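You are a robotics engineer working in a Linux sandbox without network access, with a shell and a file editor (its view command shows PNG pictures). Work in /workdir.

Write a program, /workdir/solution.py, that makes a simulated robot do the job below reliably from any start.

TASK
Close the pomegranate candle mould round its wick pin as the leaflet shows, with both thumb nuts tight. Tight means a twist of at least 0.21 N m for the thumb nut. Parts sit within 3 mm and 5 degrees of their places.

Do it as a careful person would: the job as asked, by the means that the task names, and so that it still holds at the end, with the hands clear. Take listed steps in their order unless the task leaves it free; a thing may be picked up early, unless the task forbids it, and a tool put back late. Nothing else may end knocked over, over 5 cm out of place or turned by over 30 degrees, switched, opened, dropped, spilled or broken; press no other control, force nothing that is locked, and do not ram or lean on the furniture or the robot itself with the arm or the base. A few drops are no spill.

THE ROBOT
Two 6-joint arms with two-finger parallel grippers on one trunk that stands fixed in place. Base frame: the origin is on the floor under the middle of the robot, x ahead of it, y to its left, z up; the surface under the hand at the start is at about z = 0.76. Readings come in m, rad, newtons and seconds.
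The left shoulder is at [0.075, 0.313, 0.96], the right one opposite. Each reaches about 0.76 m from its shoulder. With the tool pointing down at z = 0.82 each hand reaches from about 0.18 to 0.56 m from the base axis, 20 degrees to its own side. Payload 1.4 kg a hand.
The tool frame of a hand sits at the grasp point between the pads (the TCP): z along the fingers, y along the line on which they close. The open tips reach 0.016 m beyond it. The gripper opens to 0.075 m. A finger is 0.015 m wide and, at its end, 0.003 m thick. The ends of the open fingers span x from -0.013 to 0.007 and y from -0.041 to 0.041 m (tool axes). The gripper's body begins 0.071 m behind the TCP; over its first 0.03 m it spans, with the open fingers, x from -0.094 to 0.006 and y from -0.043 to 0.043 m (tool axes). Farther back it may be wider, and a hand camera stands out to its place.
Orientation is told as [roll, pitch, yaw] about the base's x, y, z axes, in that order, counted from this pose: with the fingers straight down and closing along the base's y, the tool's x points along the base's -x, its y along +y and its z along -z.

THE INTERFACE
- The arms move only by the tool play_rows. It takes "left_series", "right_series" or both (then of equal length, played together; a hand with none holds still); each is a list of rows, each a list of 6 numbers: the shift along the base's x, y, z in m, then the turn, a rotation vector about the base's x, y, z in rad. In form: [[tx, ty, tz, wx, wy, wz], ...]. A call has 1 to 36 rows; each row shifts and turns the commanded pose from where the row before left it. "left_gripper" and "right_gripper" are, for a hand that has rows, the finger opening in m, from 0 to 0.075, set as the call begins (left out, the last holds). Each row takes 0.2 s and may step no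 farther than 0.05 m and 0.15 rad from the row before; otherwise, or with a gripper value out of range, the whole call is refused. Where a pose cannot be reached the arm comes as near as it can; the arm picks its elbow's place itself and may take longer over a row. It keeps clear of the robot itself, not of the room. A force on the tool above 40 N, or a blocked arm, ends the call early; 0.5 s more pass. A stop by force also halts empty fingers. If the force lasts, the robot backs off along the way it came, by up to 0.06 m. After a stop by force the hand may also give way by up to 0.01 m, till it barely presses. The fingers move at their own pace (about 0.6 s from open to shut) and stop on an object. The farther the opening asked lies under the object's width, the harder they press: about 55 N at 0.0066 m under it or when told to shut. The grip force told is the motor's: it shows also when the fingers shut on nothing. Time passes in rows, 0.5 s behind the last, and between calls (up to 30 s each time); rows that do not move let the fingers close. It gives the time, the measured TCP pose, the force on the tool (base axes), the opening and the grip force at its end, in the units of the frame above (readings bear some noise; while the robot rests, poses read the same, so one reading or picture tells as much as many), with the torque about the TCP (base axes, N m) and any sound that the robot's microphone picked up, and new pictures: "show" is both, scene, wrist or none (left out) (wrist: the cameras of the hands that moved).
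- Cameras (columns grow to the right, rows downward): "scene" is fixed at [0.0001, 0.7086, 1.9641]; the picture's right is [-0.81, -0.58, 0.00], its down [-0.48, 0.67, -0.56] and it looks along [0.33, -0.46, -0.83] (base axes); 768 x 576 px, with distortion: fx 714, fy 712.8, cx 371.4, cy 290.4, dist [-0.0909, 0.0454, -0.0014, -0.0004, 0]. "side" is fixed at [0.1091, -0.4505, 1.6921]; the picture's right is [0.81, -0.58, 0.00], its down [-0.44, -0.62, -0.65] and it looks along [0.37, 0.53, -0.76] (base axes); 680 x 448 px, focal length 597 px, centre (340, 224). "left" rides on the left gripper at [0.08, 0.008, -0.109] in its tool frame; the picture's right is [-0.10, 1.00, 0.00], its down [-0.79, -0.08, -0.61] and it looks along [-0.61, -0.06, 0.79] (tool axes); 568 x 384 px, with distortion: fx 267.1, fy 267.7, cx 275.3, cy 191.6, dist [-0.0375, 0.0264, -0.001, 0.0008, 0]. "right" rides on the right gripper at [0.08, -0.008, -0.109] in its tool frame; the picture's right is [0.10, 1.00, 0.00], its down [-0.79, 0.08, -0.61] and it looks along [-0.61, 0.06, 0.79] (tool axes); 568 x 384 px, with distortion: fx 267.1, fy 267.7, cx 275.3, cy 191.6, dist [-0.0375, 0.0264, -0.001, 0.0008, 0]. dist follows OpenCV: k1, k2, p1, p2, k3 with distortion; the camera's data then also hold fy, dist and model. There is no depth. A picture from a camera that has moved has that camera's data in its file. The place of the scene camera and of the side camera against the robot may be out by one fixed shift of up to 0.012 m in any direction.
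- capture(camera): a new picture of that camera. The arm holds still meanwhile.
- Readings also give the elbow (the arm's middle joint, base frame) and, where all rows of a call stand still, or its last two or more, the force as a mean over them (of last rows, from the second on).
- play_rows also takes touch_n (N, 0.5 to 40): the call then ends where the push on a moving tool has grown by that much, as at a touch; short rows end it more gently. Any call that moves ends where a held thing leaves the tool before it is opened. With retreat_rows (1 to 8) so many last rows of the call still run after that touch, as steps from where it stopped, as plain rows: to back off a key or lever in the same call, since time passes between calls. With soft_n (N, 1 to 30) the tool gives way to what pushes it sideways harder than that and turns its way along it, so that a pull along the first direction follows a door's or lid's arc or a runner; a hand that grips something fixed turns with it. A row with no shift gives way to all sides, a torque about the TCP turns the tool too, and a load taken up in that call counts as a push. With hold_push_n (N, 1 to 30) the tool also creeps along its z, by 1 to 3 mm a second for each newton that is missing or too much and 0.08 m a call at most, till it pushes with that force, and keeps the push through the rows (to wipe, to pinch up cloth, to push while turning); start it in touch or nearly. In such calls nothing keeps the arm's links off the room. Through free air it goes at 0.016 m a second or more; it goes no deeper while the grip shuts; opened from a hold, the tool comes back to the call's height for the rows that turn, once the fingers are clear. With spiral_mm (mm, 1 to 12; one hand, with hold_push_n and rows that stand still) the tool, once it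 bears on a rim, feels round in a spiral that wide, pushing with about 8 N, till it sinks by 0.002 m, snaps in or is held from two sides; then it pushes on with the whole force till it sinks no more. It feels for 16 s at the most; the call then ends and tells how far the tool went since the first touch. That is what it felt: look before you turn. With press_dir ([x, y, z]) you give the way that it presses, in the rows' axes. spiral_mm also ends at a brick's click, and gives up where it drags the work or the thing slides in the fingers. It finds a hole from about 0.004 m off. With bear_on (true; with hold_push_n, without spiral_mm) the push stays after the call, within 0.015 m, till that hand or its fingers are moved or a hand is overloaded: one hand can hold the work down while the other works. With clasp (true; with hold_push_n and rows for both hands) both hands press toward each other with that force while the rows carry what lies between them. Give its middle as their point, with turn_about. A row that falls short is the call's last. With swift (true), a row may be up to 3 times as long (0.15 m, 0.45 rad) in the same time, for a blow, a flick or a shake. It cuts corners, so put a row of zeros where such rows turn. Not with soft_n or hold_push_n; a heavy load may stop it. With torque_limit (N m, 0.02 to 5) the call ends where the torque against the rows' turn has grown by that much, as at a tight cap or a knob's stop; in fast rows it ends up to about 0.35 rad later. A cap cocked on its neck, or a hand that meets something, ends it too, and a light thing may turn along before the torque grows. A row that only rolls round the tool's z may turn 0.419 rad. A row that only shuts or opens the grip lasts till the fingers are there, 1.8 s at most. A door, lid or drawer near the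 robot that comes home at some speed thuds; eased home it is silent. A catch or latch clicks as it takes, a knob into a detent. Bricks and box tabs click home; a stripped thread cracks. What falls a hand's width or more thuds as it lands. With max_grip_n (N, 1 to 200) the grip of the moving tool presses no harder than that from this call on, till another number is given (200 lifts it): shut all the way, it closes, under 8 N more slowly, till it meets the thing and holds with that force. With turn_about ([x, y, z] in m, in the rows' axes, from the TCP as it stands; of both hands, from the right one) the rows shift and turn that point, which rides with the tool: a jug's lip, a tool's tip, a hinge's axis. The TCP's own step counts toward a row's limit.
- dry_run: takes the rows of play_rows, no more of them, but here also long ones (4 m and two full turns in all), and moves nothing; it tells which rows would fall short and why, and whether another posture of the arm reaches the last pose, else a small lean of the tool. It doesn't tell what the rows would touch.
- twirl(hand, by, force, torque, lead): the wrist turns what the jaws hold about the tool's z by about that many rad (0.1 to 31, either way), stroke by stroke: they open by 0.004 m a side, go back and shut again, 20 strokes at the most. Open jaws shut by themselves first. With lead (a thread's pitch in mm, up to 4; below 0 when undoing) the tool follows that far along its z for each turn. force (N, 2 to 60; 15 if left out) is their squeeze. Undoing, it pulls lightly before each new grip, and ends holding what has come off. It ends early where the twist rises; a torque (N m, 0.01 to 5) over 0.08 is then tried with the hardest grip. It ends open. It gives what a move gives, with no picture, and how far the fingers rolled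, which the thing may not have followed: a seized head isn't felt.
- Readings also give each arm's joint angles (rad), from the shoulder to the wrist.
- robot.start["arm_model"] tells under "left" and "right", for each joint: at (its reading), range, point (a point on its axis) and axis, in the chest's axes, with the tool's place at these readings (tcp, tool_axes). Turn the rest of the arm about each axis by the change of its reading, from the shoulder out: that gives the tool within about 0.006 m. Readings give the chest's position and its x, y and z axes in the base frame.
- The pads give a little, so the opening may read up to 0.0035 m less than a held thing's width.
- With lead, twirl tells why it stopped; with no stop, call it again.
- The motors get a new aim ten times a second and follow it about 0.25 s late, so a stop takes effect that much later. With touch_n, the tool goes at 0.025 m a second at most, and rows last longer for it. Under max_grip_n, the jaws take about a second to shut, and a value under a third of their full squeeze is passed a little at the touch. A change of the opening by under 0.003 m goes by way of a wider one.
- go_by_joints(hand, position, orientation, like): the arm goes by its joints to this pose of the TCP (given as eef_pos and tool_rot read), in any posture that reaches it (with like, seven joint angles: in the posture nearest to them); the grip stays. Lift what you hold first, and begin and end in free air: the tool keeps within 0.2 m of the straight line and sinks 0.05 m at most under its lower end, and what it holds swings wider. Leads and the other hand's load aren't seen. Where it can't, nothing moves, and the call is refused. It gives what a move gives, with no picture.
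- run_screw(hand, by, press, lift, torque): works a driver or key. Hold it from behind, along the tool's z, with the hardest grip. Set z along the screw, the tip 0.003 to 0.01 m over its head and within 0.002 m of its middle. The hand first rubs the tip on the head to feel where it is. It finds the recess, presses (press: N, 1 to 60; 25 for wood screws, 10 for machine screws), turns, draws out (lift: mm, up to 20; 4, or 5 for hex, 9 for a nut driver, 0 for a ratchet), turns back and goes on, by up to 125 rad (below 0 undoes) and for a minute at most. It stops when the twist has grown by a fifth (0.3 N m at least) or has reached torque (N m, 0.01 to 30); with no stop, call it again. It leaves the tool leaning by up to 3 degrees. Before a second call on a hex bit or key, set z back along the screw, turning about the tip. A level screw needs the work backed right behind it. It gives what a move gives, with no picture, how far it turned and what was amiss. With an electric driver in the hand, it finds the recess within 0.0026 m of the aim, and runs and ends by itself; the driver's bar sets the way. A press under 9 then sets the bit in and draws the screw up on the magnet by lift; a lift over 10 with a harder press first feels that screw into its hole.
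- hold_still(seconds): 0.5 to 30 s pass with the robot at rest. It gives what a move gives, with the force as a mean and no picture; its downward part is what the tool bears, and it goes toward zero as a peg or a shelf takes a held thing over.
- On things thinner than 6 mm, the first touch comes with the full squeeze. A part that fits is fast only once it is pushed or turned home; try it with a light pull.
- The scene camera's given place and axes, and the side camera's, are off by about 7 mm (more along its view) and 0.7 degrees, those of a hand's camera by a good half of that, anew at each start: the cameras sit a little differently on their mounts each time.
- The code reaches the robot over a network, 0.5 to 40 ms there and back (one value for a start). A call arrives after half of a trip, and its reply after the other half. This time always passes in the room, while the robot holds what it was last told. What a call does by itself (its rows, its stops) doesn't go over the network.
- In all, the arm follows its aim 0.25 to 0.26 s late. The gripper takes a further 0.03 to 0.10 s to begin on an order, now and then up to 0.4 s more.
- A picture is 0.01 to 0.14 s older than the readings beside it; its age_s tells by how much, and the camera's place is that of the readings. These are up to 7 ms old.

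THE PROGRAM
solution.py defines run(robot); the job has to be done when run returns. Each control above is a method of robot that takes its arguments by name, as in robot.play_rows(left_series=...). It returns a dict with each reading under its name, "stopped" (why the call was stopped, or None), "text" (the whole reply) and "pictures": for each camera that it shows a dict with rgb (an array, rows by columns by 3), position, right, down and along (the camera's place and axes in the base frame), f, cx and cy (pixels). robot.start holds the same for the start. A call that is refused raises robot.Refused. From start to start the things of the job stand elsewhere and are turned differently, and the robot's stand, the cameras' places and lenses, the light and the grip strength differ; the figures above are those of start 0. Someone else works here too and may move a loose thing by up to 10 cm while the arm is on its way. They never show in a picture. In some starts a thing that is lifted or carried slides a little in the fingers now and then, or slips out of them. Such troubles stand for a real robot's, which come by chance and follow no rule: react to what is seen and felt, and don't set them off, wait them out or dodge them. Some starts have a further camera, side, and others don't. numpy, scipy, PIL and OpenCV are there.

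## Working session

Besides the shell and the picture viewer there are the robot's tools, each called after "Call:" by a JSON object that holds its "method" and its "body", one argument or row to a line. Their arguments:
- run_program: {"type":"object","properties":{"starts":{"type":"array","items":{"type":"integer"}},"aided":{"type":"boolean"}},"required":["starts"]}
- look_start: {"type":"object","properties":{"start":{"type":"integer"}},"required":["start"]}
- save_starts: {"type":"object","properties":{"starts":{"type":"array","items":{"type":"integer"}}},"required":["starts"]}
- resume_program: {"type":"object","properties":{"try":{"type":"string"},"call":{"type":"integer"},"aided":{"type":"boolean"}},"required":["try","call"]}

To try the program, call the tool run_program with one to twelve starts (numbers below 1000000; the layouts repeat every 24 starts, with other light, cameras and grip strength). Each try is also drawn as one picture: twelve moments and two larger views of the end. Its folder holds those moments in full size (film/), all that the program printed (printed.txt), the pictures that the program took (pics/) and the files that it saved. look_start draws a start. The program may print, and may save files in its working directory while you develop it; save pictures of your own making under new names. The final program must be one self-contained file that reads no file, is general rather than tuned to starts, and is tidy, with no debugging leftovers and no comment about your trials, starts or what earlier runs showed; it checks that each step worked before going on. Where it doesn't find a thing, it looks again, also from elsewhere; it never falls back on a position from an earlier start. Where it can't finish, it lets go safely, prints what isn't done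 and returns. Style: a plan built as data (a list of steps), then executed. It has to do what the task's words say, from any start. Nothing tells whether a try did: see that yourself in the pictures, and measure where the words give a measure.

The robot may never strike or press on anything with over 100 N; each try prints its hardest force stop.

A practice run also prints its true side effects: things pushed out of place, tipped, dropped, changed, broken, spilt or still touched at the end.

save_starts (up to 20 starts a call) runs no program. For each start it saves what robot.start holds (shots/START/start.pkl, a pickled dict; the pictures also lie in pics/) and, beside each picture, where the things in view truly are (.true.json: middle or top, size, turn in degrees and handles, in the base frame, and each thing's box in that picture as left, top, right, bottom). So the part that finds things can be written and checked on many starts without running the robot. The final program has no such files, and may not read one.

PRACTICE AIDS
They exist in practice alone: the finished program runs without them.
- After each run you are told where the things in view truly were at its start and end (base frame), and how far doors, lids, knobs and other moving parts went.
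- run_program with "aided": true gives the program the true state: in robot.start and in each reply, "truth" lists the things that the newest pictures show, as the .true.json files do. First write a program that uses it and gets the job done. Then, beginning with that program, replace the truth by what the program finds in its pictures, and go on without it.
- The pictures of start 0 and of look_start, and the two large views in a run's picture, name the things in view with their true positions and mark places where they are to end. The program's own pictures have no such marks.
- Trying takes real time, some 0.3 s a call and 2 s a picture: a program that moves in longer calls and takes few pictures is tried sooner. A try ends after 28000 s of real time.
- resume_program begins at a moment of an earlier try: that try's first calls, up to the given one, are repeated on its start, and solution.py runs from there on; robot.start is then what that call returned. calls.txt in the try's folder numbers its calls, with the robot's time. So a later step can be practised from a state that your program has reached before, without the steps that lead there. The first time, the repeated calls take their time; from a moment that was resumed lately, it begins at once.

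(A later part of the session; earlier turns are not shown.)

```bash
cd /workdir; cat src/70_* src/80_*
```

```text
# ---------------------------------------------------------------- handling the parts

REST_SPOTS = [(0.27, -0.06), (0.28, -0.2)]  # bare table between the robot and the work
BODY_FRONT, BODY_TOP = 0.18, 0.87  # of the robot's own base, with room to spare
LIFT = ((0, 0), (0.06, 0))  # moves that must be possible from a place: a rise and a turn each
REGRASP, MOST_RESTS, MOST_USES = 3.0, 3, 2
SLANTS = (0.12, 0.24, 0.32, 0.38, 0.43)  # a slanted hand reaches farther, but only serves to fetch a thing nearer
# Ways to come at a thing: the hand's slant, the spare opening and a cost.
WAYS_IN = [(0, 17, 0), (0, 9, 1)] + [(side * slant, 17, 2 * REGRASP + 10 * slant) for slant in SLANTS for side in (1, -1)]
# Where to feel for a hole, from where it should be.
SEEK = np.array([(0, 0), (2, 0), (-2, 0), (0, 2), (0, -2), (3.5, 0), (-3.5, 0), (2, 2), (-2, 2), (2, -2), (-2, -2)]) * MM


def slanted(grasp, slant):
    """The grasp with one finger ahead of the other, its tips still to both sides of the thing."""
    return grasp @ shift(z=12 * MM) @ turn(x=slant) @ shift(z=-12 * MM)


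class Handler(Scene):
    """Chooses grasps, picks things up and sets them down."""

    def __init__(self, robot):
        super().__init__(robot)
        self.failed_picks = []

    def crowding(self, thing, hands, opening, floor):
        """What it costs that the hand comes near the floor or other things; infinite where it would run into them."""
        points, sizes = hand_body(opening)
        aheads, heights = (hands[:, axis, :3] @ points.T + hands[:, axis, 3:] - sizes for axis in (0, 2))
        low = (np.where(sizes > 0, TABLE + 7 * MM, floor[:, None] + 1 * MM) - heights).max(1)
        gaps = np.where(low < 3 * MM, np.maximum(aheads - BODY_FRONT, heights - BODY_TOP).min(1).clip(0), 0.0)
        for other in self.things:
            if other is not thing and other.pose is not None:
                local = inv(other.pose) @ hands
                near = (norm(local[:, :3, 3], axis=1) < 0.27) & (gaps > 1 * MM)
                body = points @ local[near, :3, :3].swapaxes(1, 2) + local[near, None, :3, 3]
                for ends in other.shape.boxes:
                    gaps[near] = np.minimum(gaps[near], (norm(body - np.clip(body, *ends), axis=2) - sizes).min(1))
        return np.where(gaps > 1 * MM, 3 * np.exp(-gaps / (3 * MM)) + np.maximum(low, 0) / MM, np.inf)

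    def costs(self, thing, places, grasps, moves, spare=12 * MM, slack=0.0):
        """For each arm, place and grasp: how awkward it is to hold the thing there and make the moves."""
        hands = places[:, None] @ grasps
        lowest = (places[:, 2, :3] @ thing.shape.hull.T + places[:, 2, 3:]).min(1)
        floor = np.broadcast_to(lowest[:, None] - slack, hands.shape[:2])
        down, cost = hands[..., 2, 2] < -0.4, np.full((2, *hands.shape[:2]), np.inf)
        cost[:, down] = 2 * (1 + hands[down, 2, 2]) + self.crowding(thing, hands[down], thing.shape.width + spare, floor[down])
        for arm, table in zip(self.arms, cost):
            for rise, spin in moves:
                place, grasp = np.nonzero(np.isfinite(table))
                if len(place):
                    table[place, grasp] += arm.strain(shift(z=rise) @ places[place] @ turn(z=spin) @ grasps[grasp]) / len(moves)
        return cost

    def least_costs(self, thing, place, moves):
        """For each arm and grasp: the cost with the thing at the place, or turned so that it comes to the same."""
        return self.costs(thing, place @ thing.shape.twins, thing.shape.grasps, moves).min(1)

    def load_costs(self, arm, places, moves):
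        """The costs of the places for the load as the arm holds it."""
        return self.costs(arm.load, places, inv(arm.in_hand)[None], moves, slack=4 * MM)[self.arms.index(arm), :, 0]

    def rests(self, thing):
        """Poses on the table in which the thing can be put aside."""
        others = [other.pose[:2, 3] for other in self.things if other is not thing and other.pose is not None]
        spot = max(REST_SPOTS, key=lambda spot: min([0.15] + [norm(spot - other) for other in others]))
        return shift(*spot, TABLE) @ np.vstack([thing.shape.rests(lie, 30) for lie in thing.shape.lies + thing.shape.tips])

    def detours(self, thing, direct):
        """What it costs to go on from each rest, and what each arm and grasp cost when rests may be used."""
        table = np.array([self.least_costs(thing, rest, LIFT) for rest in self.rests(thing)])
        to_go = direct
        for _ in range(MOST_RESTS):
            onward = (table + to_go).min((1, 2)) + REGRASP
            to_go = np.minimum(direct, (table + onward[:, None, None]).min(0))
        return onward, to_go

    def choose_grasp(self, thing, direct):
        """The arm, the grasp, the slant and the opening that begin the easiest way to the goal."""
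        shape, places = thing.shape, thing.pose @ thing.shape.twins
        picks = np.array([self.costs(thing, places, slanted(shape.grasps, slant), LIFT, spare * MM) + cost
                          for slant, spare, cost in WAYS_IN])
        picks += 20 * norm(shape.grasps[:, :2, 3], axis=1)
        hands = places[:, None] @ shape.grasps
        for failed in self.failed_picks:
            gaps = gap_between(failed, hands)
            picks += 2 * REGRASP * np.exp(-(norm(gaps[..., :3], axis=2) / 0.03) ** 2 - (norm(gaps[..., 3:], axis=2) / 0.5) ** 2)
        total = picks + direct[:, None]
        if total.min() > picks.min() + REGRASP + 1:
            total = picks + self.detours(thing, direct)[1][:, None]
        if np.isinf(total.min()):
            thing.lose(thing.pose[:3, 3])
            raise Setback(f"no grasp brings the {thing.name} to its place")
        way, arm, twin, grasp = np.unravel_index(total.argmin(), total.shape)
        slant, spare, _ = WAYS_IN[way]
        return self.arms[arm], shape.twins[twin] @ shape.grasps[grasp], slant, shape.width + spare * MM

    def close_in(self, arm, hand, watched, opening, heights):
        """Brings the open hand down in stages, with a look before each; hand gives its pose so high over the goal."""
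        self.make_room_for(arm)
        self.belief.loosen(watched[0], spread(2, (0, 0, 1)) if watched[0] is self.plate else spread(2, 1))
        arm.travel(hand(heights[0]), opening=opening)
        misses = 0
        for height in heights[1:]:
            misses = 0 if self.observe(arm, *watched) else misses + 1
            if misses > (height < 0.01 and len(watched) > 1):
                watched[0].lose(hand(0)[:3, 3])
                raise Setback(f"the {watched[0].name} isn't where it was")
            if not arm.lower(hand(height), trim=True, pace=0.008):
                raise Setback("the hand met something on its way down")

    def pick(self, thing, arm, grasp, slant, opening):
        """Closes in on the thing, grips it and lifts it."""
        def hand(height):
            return shift(z=height) @ thing.pose @ slanted(grasp, slant)
        self.failed_picks.append(hand(0))
        self.close_in(arm, hand, [thing.base, thing] if thing.base else [thing], opening, (0.065, 0.04, 0.02, 0.007))
        flat = thing is self.pin and thing.base is None
        arm.line(hand(-0.005 if flat else 0), trim=True, pace=0.004)
        arm.grip(0)
        if not arm.holds(thing.shape):
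            thing.lose(thing.pose[:3, 3])
            raise Setback(f"the fingers missed the {thing.name}")
        self.failed_picks.pop()
        x, _, z = (0, 0, 0) if flat else (inv(arm.fingers()) @ hand(0))[:3, 3]
        arm.load, arm.load_match, arm.doubtful, arm.uses, start = thing, SURE_MATCH, bool(slant), 0, hand(0)
        arm.in_hand = arm.as_grasped = shift(x, 0, z) @ inv(grasp)
        arm.droop = 0.01 + 0.12 * abs(slant)
        thing.base, thing.place = None, arm.fingers() @ arm.in_hand
        arm.line(shift(z=0.025) @ start, pace=0.005)
        arm.rise(pace=0.012)
        self.look(arm)

    def release(self, arm, place=None, doubt=None):
        """Eases off, opens the fingers and lifts them. The load is now at that place on the plate, or has to be looked for."""
        arm.follow([arm.joints])
        thing, arm.load = arm.load, None
        if place is None:
            thing.lose(arm.fingers()[:3, 3])
        else:
            self.belief.put(thing, place, doubt, self.plate)
        arm.grip(thing.shape.width + 12 * MM)
        arm.rise(pace=0.012)

    def put_aside(self, arm, onward=0.0):
        """Sets the load down on the table, in the rest that is easiest now and from there on; if none suits, just as it hangs."""
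        thing = arm.load
        places = self.rests(thing)[:, None] @ thing.shape.twins
        costs = self.load_costs(arm, places.reshape(-1, 4, 4), LIFT).reshape(places.shape[:2])
        costs += np.minimum(onward, 100).reshape(-1, 1)
        hand = places[np.unravel_index(costs.argmin(), costs.shape)] @ inv(arm.in_hand)
        if np.isinf(costs.min()):
            hand = hand_pose(hand[:3, 3], arm.bearing(hand[:3, 3]), 0.1)
            lowest = np.vstack([apply(arm.in_hand, thing.shape.hull), FINGER])
            hand = shift(z=TABLE - apply(hand, lowest)[:, 2].min()) @ hand
        self.make_room_for(arm)
        arm.travel(shift(z=0.04) @ hand)
        for height in np.arange(0.024, -0.012, -0.005):
            if not arm.lower(shift(z=height) @ hand, pace=0.005):
                break
        self.release(arm)

    def holder_of(self, thing):
        return next((arm for arm in self.arms if arm.load is thing), None)

    def lies_at(self, thing, seat, height):
        """Whether the thing is already at the seat, or up to so high over it; it then counts as part of the mould."""
        self.find(self.plate, thing)
        if thing.base is self.holder or self.holder_of(thing):
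            return False
        place = inv(self.plate.pose) @ thing.pose
        gaps = np.array([step_between(seat @ twin, place) for twin in thing.shape.twins])
        there = (abs(gaps - (0, 0, height / 2, 0, 0, 0)) < spread((8, 8, 4 + height / 2 / MM), 8)).all(1).any()
        if there and thing.base is None:
            self.belief.put(thing, place, spread(2, 2), self.plate)
        return there

    def fetch(self, thing, seat, moves):
        """Ends with the thing in a hand that can bring it to the seat; gives that arm, and the seat turned to suit it."""
        for _ in range(2 * MOST_RESTS):
            self.find(self.plate, thing)
            goal = self.plate.pose @ seat
            direct = self.least_costs(thing, goal, moves)
            if not self.holder_of(thing):
                self.pick(thing, *self.choose_grasp(thing, direct))
            arm = self.holder_of(thing)
            costs = self.load_costs(arm, goal @ thing.shape.twins, moves)
            arm.uses += 1
            if np.isfinite(costs.min()) and arm.uses <= MOST_USES and not arm.doubtful:
                return arm, seat @ thing.shape.twins[costs.argmin()]
            self.put_aside(arm, self.detours(thing, direct)[0])
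        raise Setback(f"no grasp brings the {thing.name} to its place")

    def holding_at(self, arm, seat, height, aside=(0, 0)):
        """The hand's pose that has its load so high over the seat."""
        return shift(*aside, height) @ self.plate.pose @ seat @ inv(arm.in_hand)

    def height_over(self, arm, seat):
        return arm.fingers()[2, 3] - self.holding_at(arm, seat, 0)[2, 3]

    def hover(self, arm, seat, entry):
        """Brings the load over the seat, with a look at the mould past it on the way."""
        self.make_room_for(arm)
        over = arm.raised(self.holding_at(arm, seat, 0))
        near = [over @ shift(y=side) for side in (0.06, -0.06)]
        far = [arm.outlook(self.plate.pose[:3, 3] + (0, side, 0.05), 0.22) for side in (0.09, -0.09)]
        for beside in sorted(near, key=arm.strain) + sorted(far, key=arm.strain):
            arm.travel(arm.fingers(np.clip(arm.solve(beside)[0], *arm.limits)))
            if self.observe(arm, *self.mould()):
                break
        else:
            self.plate.lose(self.plate.pose[:3, 3])
            raise Setback("the mould isn't where it was")
        arm.travel(self.holding_at(arm, seat, entry + 0.035))
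        arm.line(self.holding_at(arm, seat, entry + 0.018), trim=True, pace=0.006)

    def touch_down(self, arm, seat, entry, aside, depth):
        """A last look, then down on the seat's entry, and on so much deeper if nothing is in the way."""
        self.observe(arm, *self.mould())
        aside = rot((0, 0, heading(arm.fingers()[:3, 1]) - np.pi / 2))[:2, :2] @ aside
        for height in (0.009, 0.003):
            arm.line(self.holding_at(arm, seat, entry + height, aside), trim=True, pace=0.003)
        arm.line(self.holding_at(arm, seat, entry - depth, aside), pace=0.002)
        return aside

    def insert(self, arm, seat, entry):
        """Finds the way into the seat, which begins so high over it, and lowers the load all the way."""
        self.hover(arm, seat, entry)
        for offset in SEEK:
            self.touch_down(arm, seat, entry, offset, 0.009)
            if self.height_over(arm, seat) < entry - 0.004:
                for depth in (0.002, 0.005, 0.009):
                    arm.line(self.holding_at(arm, seat, -depth), pace=0.006)
                    if self.height_over(arm, seat) < max(depth / 2, 0.0015):
                        return
            arm.line(self.holding_at(arm, seat, entry + 0.022), pace=0.008)
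        raise Setback(f"the {arm.load.name} doesn't go into its place")

    def get_clear(self):
        """Lifts the hands above the parts; one without a load opens first."""
        for arm in self.arms:
            if arm.lacks(arm.fingers()) > 0.01:
                if not arm.load:
                    arm.grip(arm.opening + 12 * MM)
                arm.rise(pace=0.012)

    def withdraw(self):
        for arm in self.arms:
            try:
                if arm.load:
                    self.put_aside(arm)
            finally:
                if arm.load:
                    self.release(arm)
        self.park()


# ---------------------------------------------------------------- the job

Step = namedtuple("Step", "what action details", defaults=[()])
TRIES = 8
LOWER_SEAT, UPPER_SEAT = shift(z=PLATE_TOP * MM), shift(z=(PLATE_TOP + LOWER_TOP) * MM)
NUT_SEATS = [shift(x * MM, 0, (PLATE_TOP + LOWER_TOP + UPPER_TOP) * MM) for x in (STUD_X, -STUD_X)]
MOST_OFF, MOST_TILT = np.array([5, 5, 3.5]) * MM, 4.0 * DEG  # for the cameras; a part on its studs has less play
ON_STUDS, LET_GO = spread(0.5, (0.3, 0.3, 0.7)), spread((0.5, 0.5, 2.5), 1.5)
SNUG, ENOUGH, TIGHT = 0.2, 0.3, 0.38  # N m; the task asks for 0.21
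LEAD, FIRST_TURN = 1.25 * MM, 1.2
MOST_LEAN, PAST_UPRIGHT, PAD_GAP = 3.3 * DEG, 1.2 * DEG, 6.5 * MM
PIN_TOP_GRASPS = grasps([(0, 0, 78)], LEANS, 8, [yaw + side for side in (0, np.pi) for yaw in (0, 0.3, -0.3)]) @ shift(x=2 * MM)


def entry_over(seat):
    """How high over its seat a part meets the studs."""
    return STUD_TOP * MM - seat[2, 3]


class Job(Handler):
    """The leaflet's steps. Each checks its own result, and raises a setback if that isn't right."""

    def check(self, thing, seat):
        """Two views have to show the thing at its seat."""
        if not self.confirm(thing):
            raise Setback(f"the {thing.name} isn't where it was put")
        if (abs(thing.place[:3, 3] - seat[:3, 3]) > MOST_OFF).any() or tilt(thing.place) > MOST_TILT:
            raise Setback(f"the {thing.name} isn't all the way in its place")
        self.belief.put(thing, seat, ON_STUDS, self.plate)

    def seat_half(self, half, seat):
        entry = entry_over(seat)
        if not self.lies_at(half, seat, 0):
            arm, turned = self.fetch(half, seat, ((0, 0), (entry + 0.03, 0)))
            self.insert(arm, turned, entry)
            self.release(arm, turned, LET_GO)
        self.check(half, seat)

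    def set_pin(self):
        seat = self.pin_seat()
        if not self.lies_at(self.pin, seat, 0):
            arm, turned = self.fetch(self.pin, seat, ((0, 0), (PIN_DEPTH + 0.04, 0)))
            self.insert(arm, turned, PIN_DEPTH)
            self.release(arm, seat, PIN_PLAY)
        self.right_pin()

    def right_pin(self):
        """The pin is loose in its hole. While it leans too far, a pad eases it a little past upright."""
        def hand(height, stage=0):
            return shift(z=height) @ self.plate.pose @ stages[stage] @ PIN_TOP_GRASPS[grasp]
        self.find(self.plate)
        beyond, back = 3 * MM, None
        for _ in range(6):
            if not self.pin_stands(self.plate, self.pin_seat()):
                raise Setback("the wick pin isn't in the mould")
            if tilt(self.pin.place) < MOST_LEAN:
                print(f"The wick pin stands within {tilt(self.pin.place) / DEG:.1f} degrees of upright.")
                return
            lean = self.pin.place[:2, 2]
            if back is not None:
                beyond = np.clip(beyond + 0.04 * (PAST_UPRIGHT - lean @ back), 1 * MM, 6 * MM)
            back = -unit(lean)
            along = shift(*self.pin_seat()[:3, 3]) @ turn(z=heading(lean) - np.pi / 2)
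            stages = np.array([along @ shift(y=y) for y in (norm(lean) * 0.075, -beyond - PAD_GAP, -beyond)])
            costs = self.costs(self.pin, self.plate.pose @ stages, PIN_TOP_GRASPS, LIFT, 2 * PAD_GAP).sum(1)
            costs += 8 * abs(PIN_TOP_GRASPS[:, 0, 1])
            index, grasp = np.unravel_index(costs.argmin(), costs.shape)
            arm = self.arms[index]
            self.close_in(arm, hand, self.mould(), PIN.width + 2 * PAD_GAP, (0.045, 0.025, 0.007))
            arm.line(hand(0), trim=True, pace=0.004)
            arm.line(hand(0, 1), trim=True, pace=0.001)
            arm.line(hand(0, 2), pace=0.003)
            arm.rise(pace=0.012)
        raise Setback("the wick pin keeps leaning")

    def nut_for(self, seat):
        """The nut that is on this stud, or else a loose one, the one in hand first."""
        def rank(nut):
            studs = [stud for stud in NUT_SEATS if self.lies_at(nut, stud, entry_over(stud))]
            return (0 if studs[0] is seat else 3) if studs else 1 if self.holder_of(nut) else 2
        return min(self.nuts, key=rank)

    def start_nut(self, seat):
        """Sets a nut on the stud and starts its thread."""
        nut, entry = self.nut_for(seat), entry_over(seat)
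        if self.lies_at(nut, seat, entry):
            return
        moves = (entry, 0), (entry + 0.03, 0), (entry, -FIRST_TURN / 2), (entry, -FIRST_TURN)
        self.thread(*self.fetch(nut, seat, moves))
        if not (self.confirm(nut, 1) and self.lies_at(nut, seat, entry)):
            raise Setback("the thumb nut didn't stay on its stud")

    def thread(self, arm, seat):
        """Feels for the stud till the thread catches. A nut that may have caught is never lifted: the mould would come along."""
        entry = entry_over(seat)
        self.hover(arm, seat, entry)
        for offset in SEEK:
            aside, caught = self.touch_down(arm, seat, entry, offset, 0.005), True
            try:
                caught = self.catches_thread(arm, seat, aside)
            finally:
                if caught and arm.load:
                    self.release(arm, shift(z=entry) @ seat, LET_GO)
            if caught:
                return
            arm.line(self.holding_at(arm, seat, entry + 0.02), pace=0.005)
        raise Setback("the thumb nut doesn't catch its thread")

    def catches_thread(self, arm, seat, aside):
        """Turns the nut on its stud, pressing lightly; if it doesn't hold then, turns it back."""
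        turned, entry = [seat @ turn(z=-angle) for angle in np.linspace(0, FIRST_TURN, 9)], entry_over(seat)
        arm.line(*(self.holding_at(arm, step, entry - 0.005, aside) for step in turned), torque_limit=SNUG)
        if self.resists_pull(arm):
            return True
        arm.line(*(self.holding_at(arm, step, entry + 0.003, aside) for step in turned[::-1]))
        return False

    @staticmethod
    def resists_pull(arm):
        """Eases off the push, then pulls a little: a nut that has caught its thread holds the hand back."""
        pressed, heights, held = arm.fingers(arm.aim), [arm.fingers()[2, 3]], False
        for rise in (0.008, 0.012, 0.016):
            arm.line(shift(z=rise) @ pressed, pace=0.002)
            arm.play([STILL] * 3)
            heights.append(arm.fingers()[2, 3])
            held = heights[-1] - heights[1] < 0.6 * (rise - 0.008) and heights[-1] - heights[0] < 0.5 * rise
            if held:
                break
        arm.line(shift(z=0.005) @ pressed, pace=0.003)
        return held

    def choose_stroke(self, nut, seat):
        """The arm that can turn the nut farthest in one go, and its poses on the plate during that stroke."""
        costs = self.costs(nut, self.plate.pose @ seat @ NUT.twins, NUT.grasps, ((0, 0), (0.04, 0)))
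        costs[costs > CRAMPED / 2] = np.inf
        for length in (15, 13, 11, 9, 7, 5):
            total = sum(np.roll(costs, back, 1) for back in range(length))
            if np.isfinite(total.min()):
                arm, first, grasp = np.unravel_index(total.argmin(), total.shape)
                return self.arms[arm], seat @ NUT.twins[first - np.arange(length)] @ NUT.grasps[grasp]
        raise Setback("neither hand can turn the thumb nut")

    def tighten(self, seat):
        """Runs the nut down stroke by stroke till it is snug, and then gives it the full twist."""
        def hands(over):
            return shift(z=height + over) @ self.plate.pose @ stroke
        self.start_nut(seat)
        nut = self.nut_for(seat)
        arm, stroke = self.choose_stroke(nut, seat)
        angle = norm(step_between(stroke[0], stroke[1])[3:]) * (len(stroke) - 1)
        height, opening = max(nut.place[2, 3] - seat[2, 3], 0), NUT.width + 10 * MM
        self.close_in(arm, lambda over: hands(over)[0], [*self.mould(), nut], opening, (0.04, 0.02, 0.008))
        snug, torque = height < 1.5 * MM, 0.0
        for _ in range(int(8 * 2 * np.pi / angle)):
            arm.line(hands(0)[0], trim=True)
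            if snug:
                snug, torque = False, self.twist(arm, nut, hands(0))
            else:
                self.grip_nut(arm, nut)
                snug = not arm.line(*hands(0)[1:], torque_limit=SNUG, swing=0.14)
                height = max(height - LEAD * angle / (2 * np.pi), 0)
            arm.grip(opening)
            if torque > ENOUGH:
                break
            here = np.argmin([norm(gap_between(arm.fingers(), hand)[3:]) for hand in hands(0)])
            arm.line(*hands(0)[here::-1], swing=0.14)
        arm.rise(pace=0.012)
        self.belief.put(nut, seat, spread((0.5, 0.5, 4), 1.5), self.plate)
        self.check(nut, seat)
        if torque <= ENOUGH:
            raise Setback("the thumb nut doesn't get tight")
        print(f"The thumb nut holds against {torque:.2f} N m.")

    @staticmethod
    def grip_nut(arm, nut):
        arm.grip(0)
        if not arm.holds(NUT):
            nut.lose(arm.fingers()[:3, 3])
            raise Setback("the fingers missed the thumb nut")

    def twist(self, arm, nut, hands):
        """Turns in short steps till the nut is tight, and gives the most torque beyond what the empty hand shows."""
        arm.line(hands[1])
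        free, most = arm.felt("torque"), 0.0
        self.grip_nut(arm, nut)
        for step in [nudged(a, share * step_between(a, b)) for a, b in zip(hands[1:5], hands[2:]) for share in (1 / 3, 2 / 3, 1)]:
            arm.line(step)
            most = max(most, arm.felt("torque") - free)
            if most > TIGHT:
                break
        return most


def make_plan(job):
    first, second = zip(NUT_SEATS)
    return [
        Step("measure the left hand", job.measure_hand, (job.left,)),
        Step("measure the right hand", job.measure_hand, (job.right,)),
        Step("get the left arm's bearings", job.calibrate, (job.left,)),
        Step("get the right arm's bearings", job.calibrate, (job.right,)),
        Step("find the parts", job.find, (job.lower, job.pin, job.upper, *job.nuts)),
        Step("put the lower half over the studs", job.seat_half, (job.lower, LOWER_SEAT)),
        Step("stand the wick pin in the lower half", job.set_pin),
        Step("close the mould with the upper half", job.seat_half, (job.upper, UPPER_SEAT)),
        Step("start the first thumb nut", job.start_nut, first),
        Step("start the second thumb nut", job.start_nut, second),
        Step("tighten the first thumb nut", job.tighten, first),
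        Step("tighten the second thumb nut", job.tighten, second),
        Step("make sure that the first thumb nut is still tight", job.tighten, first),
        Step("leave the wick pin upright", job.right_pin),
    ]


def carry_out(job, step):
    for _ in range(TRIES):
        try:
            job.get_clear()
            step.action(*step.details)
            return True
        except Setback as why:
            print(f"To {step.what}: {why}.")
    return False


def run(robot):
    job = Job(robot)
    plan = make_plan(job)
    try:
        while plan and carry_out(job, plan[0]):
            plan.pop(0)
    finally:
        last = Step("take the hands away", job.withdraw)
        undone = "; ".join(step.what for step in plan + ([] if carry_out(job, last) else [last]))
        print(f"Not done: {undone}." if undone else "The mould is closed and both thumb nuts are tight.")
```

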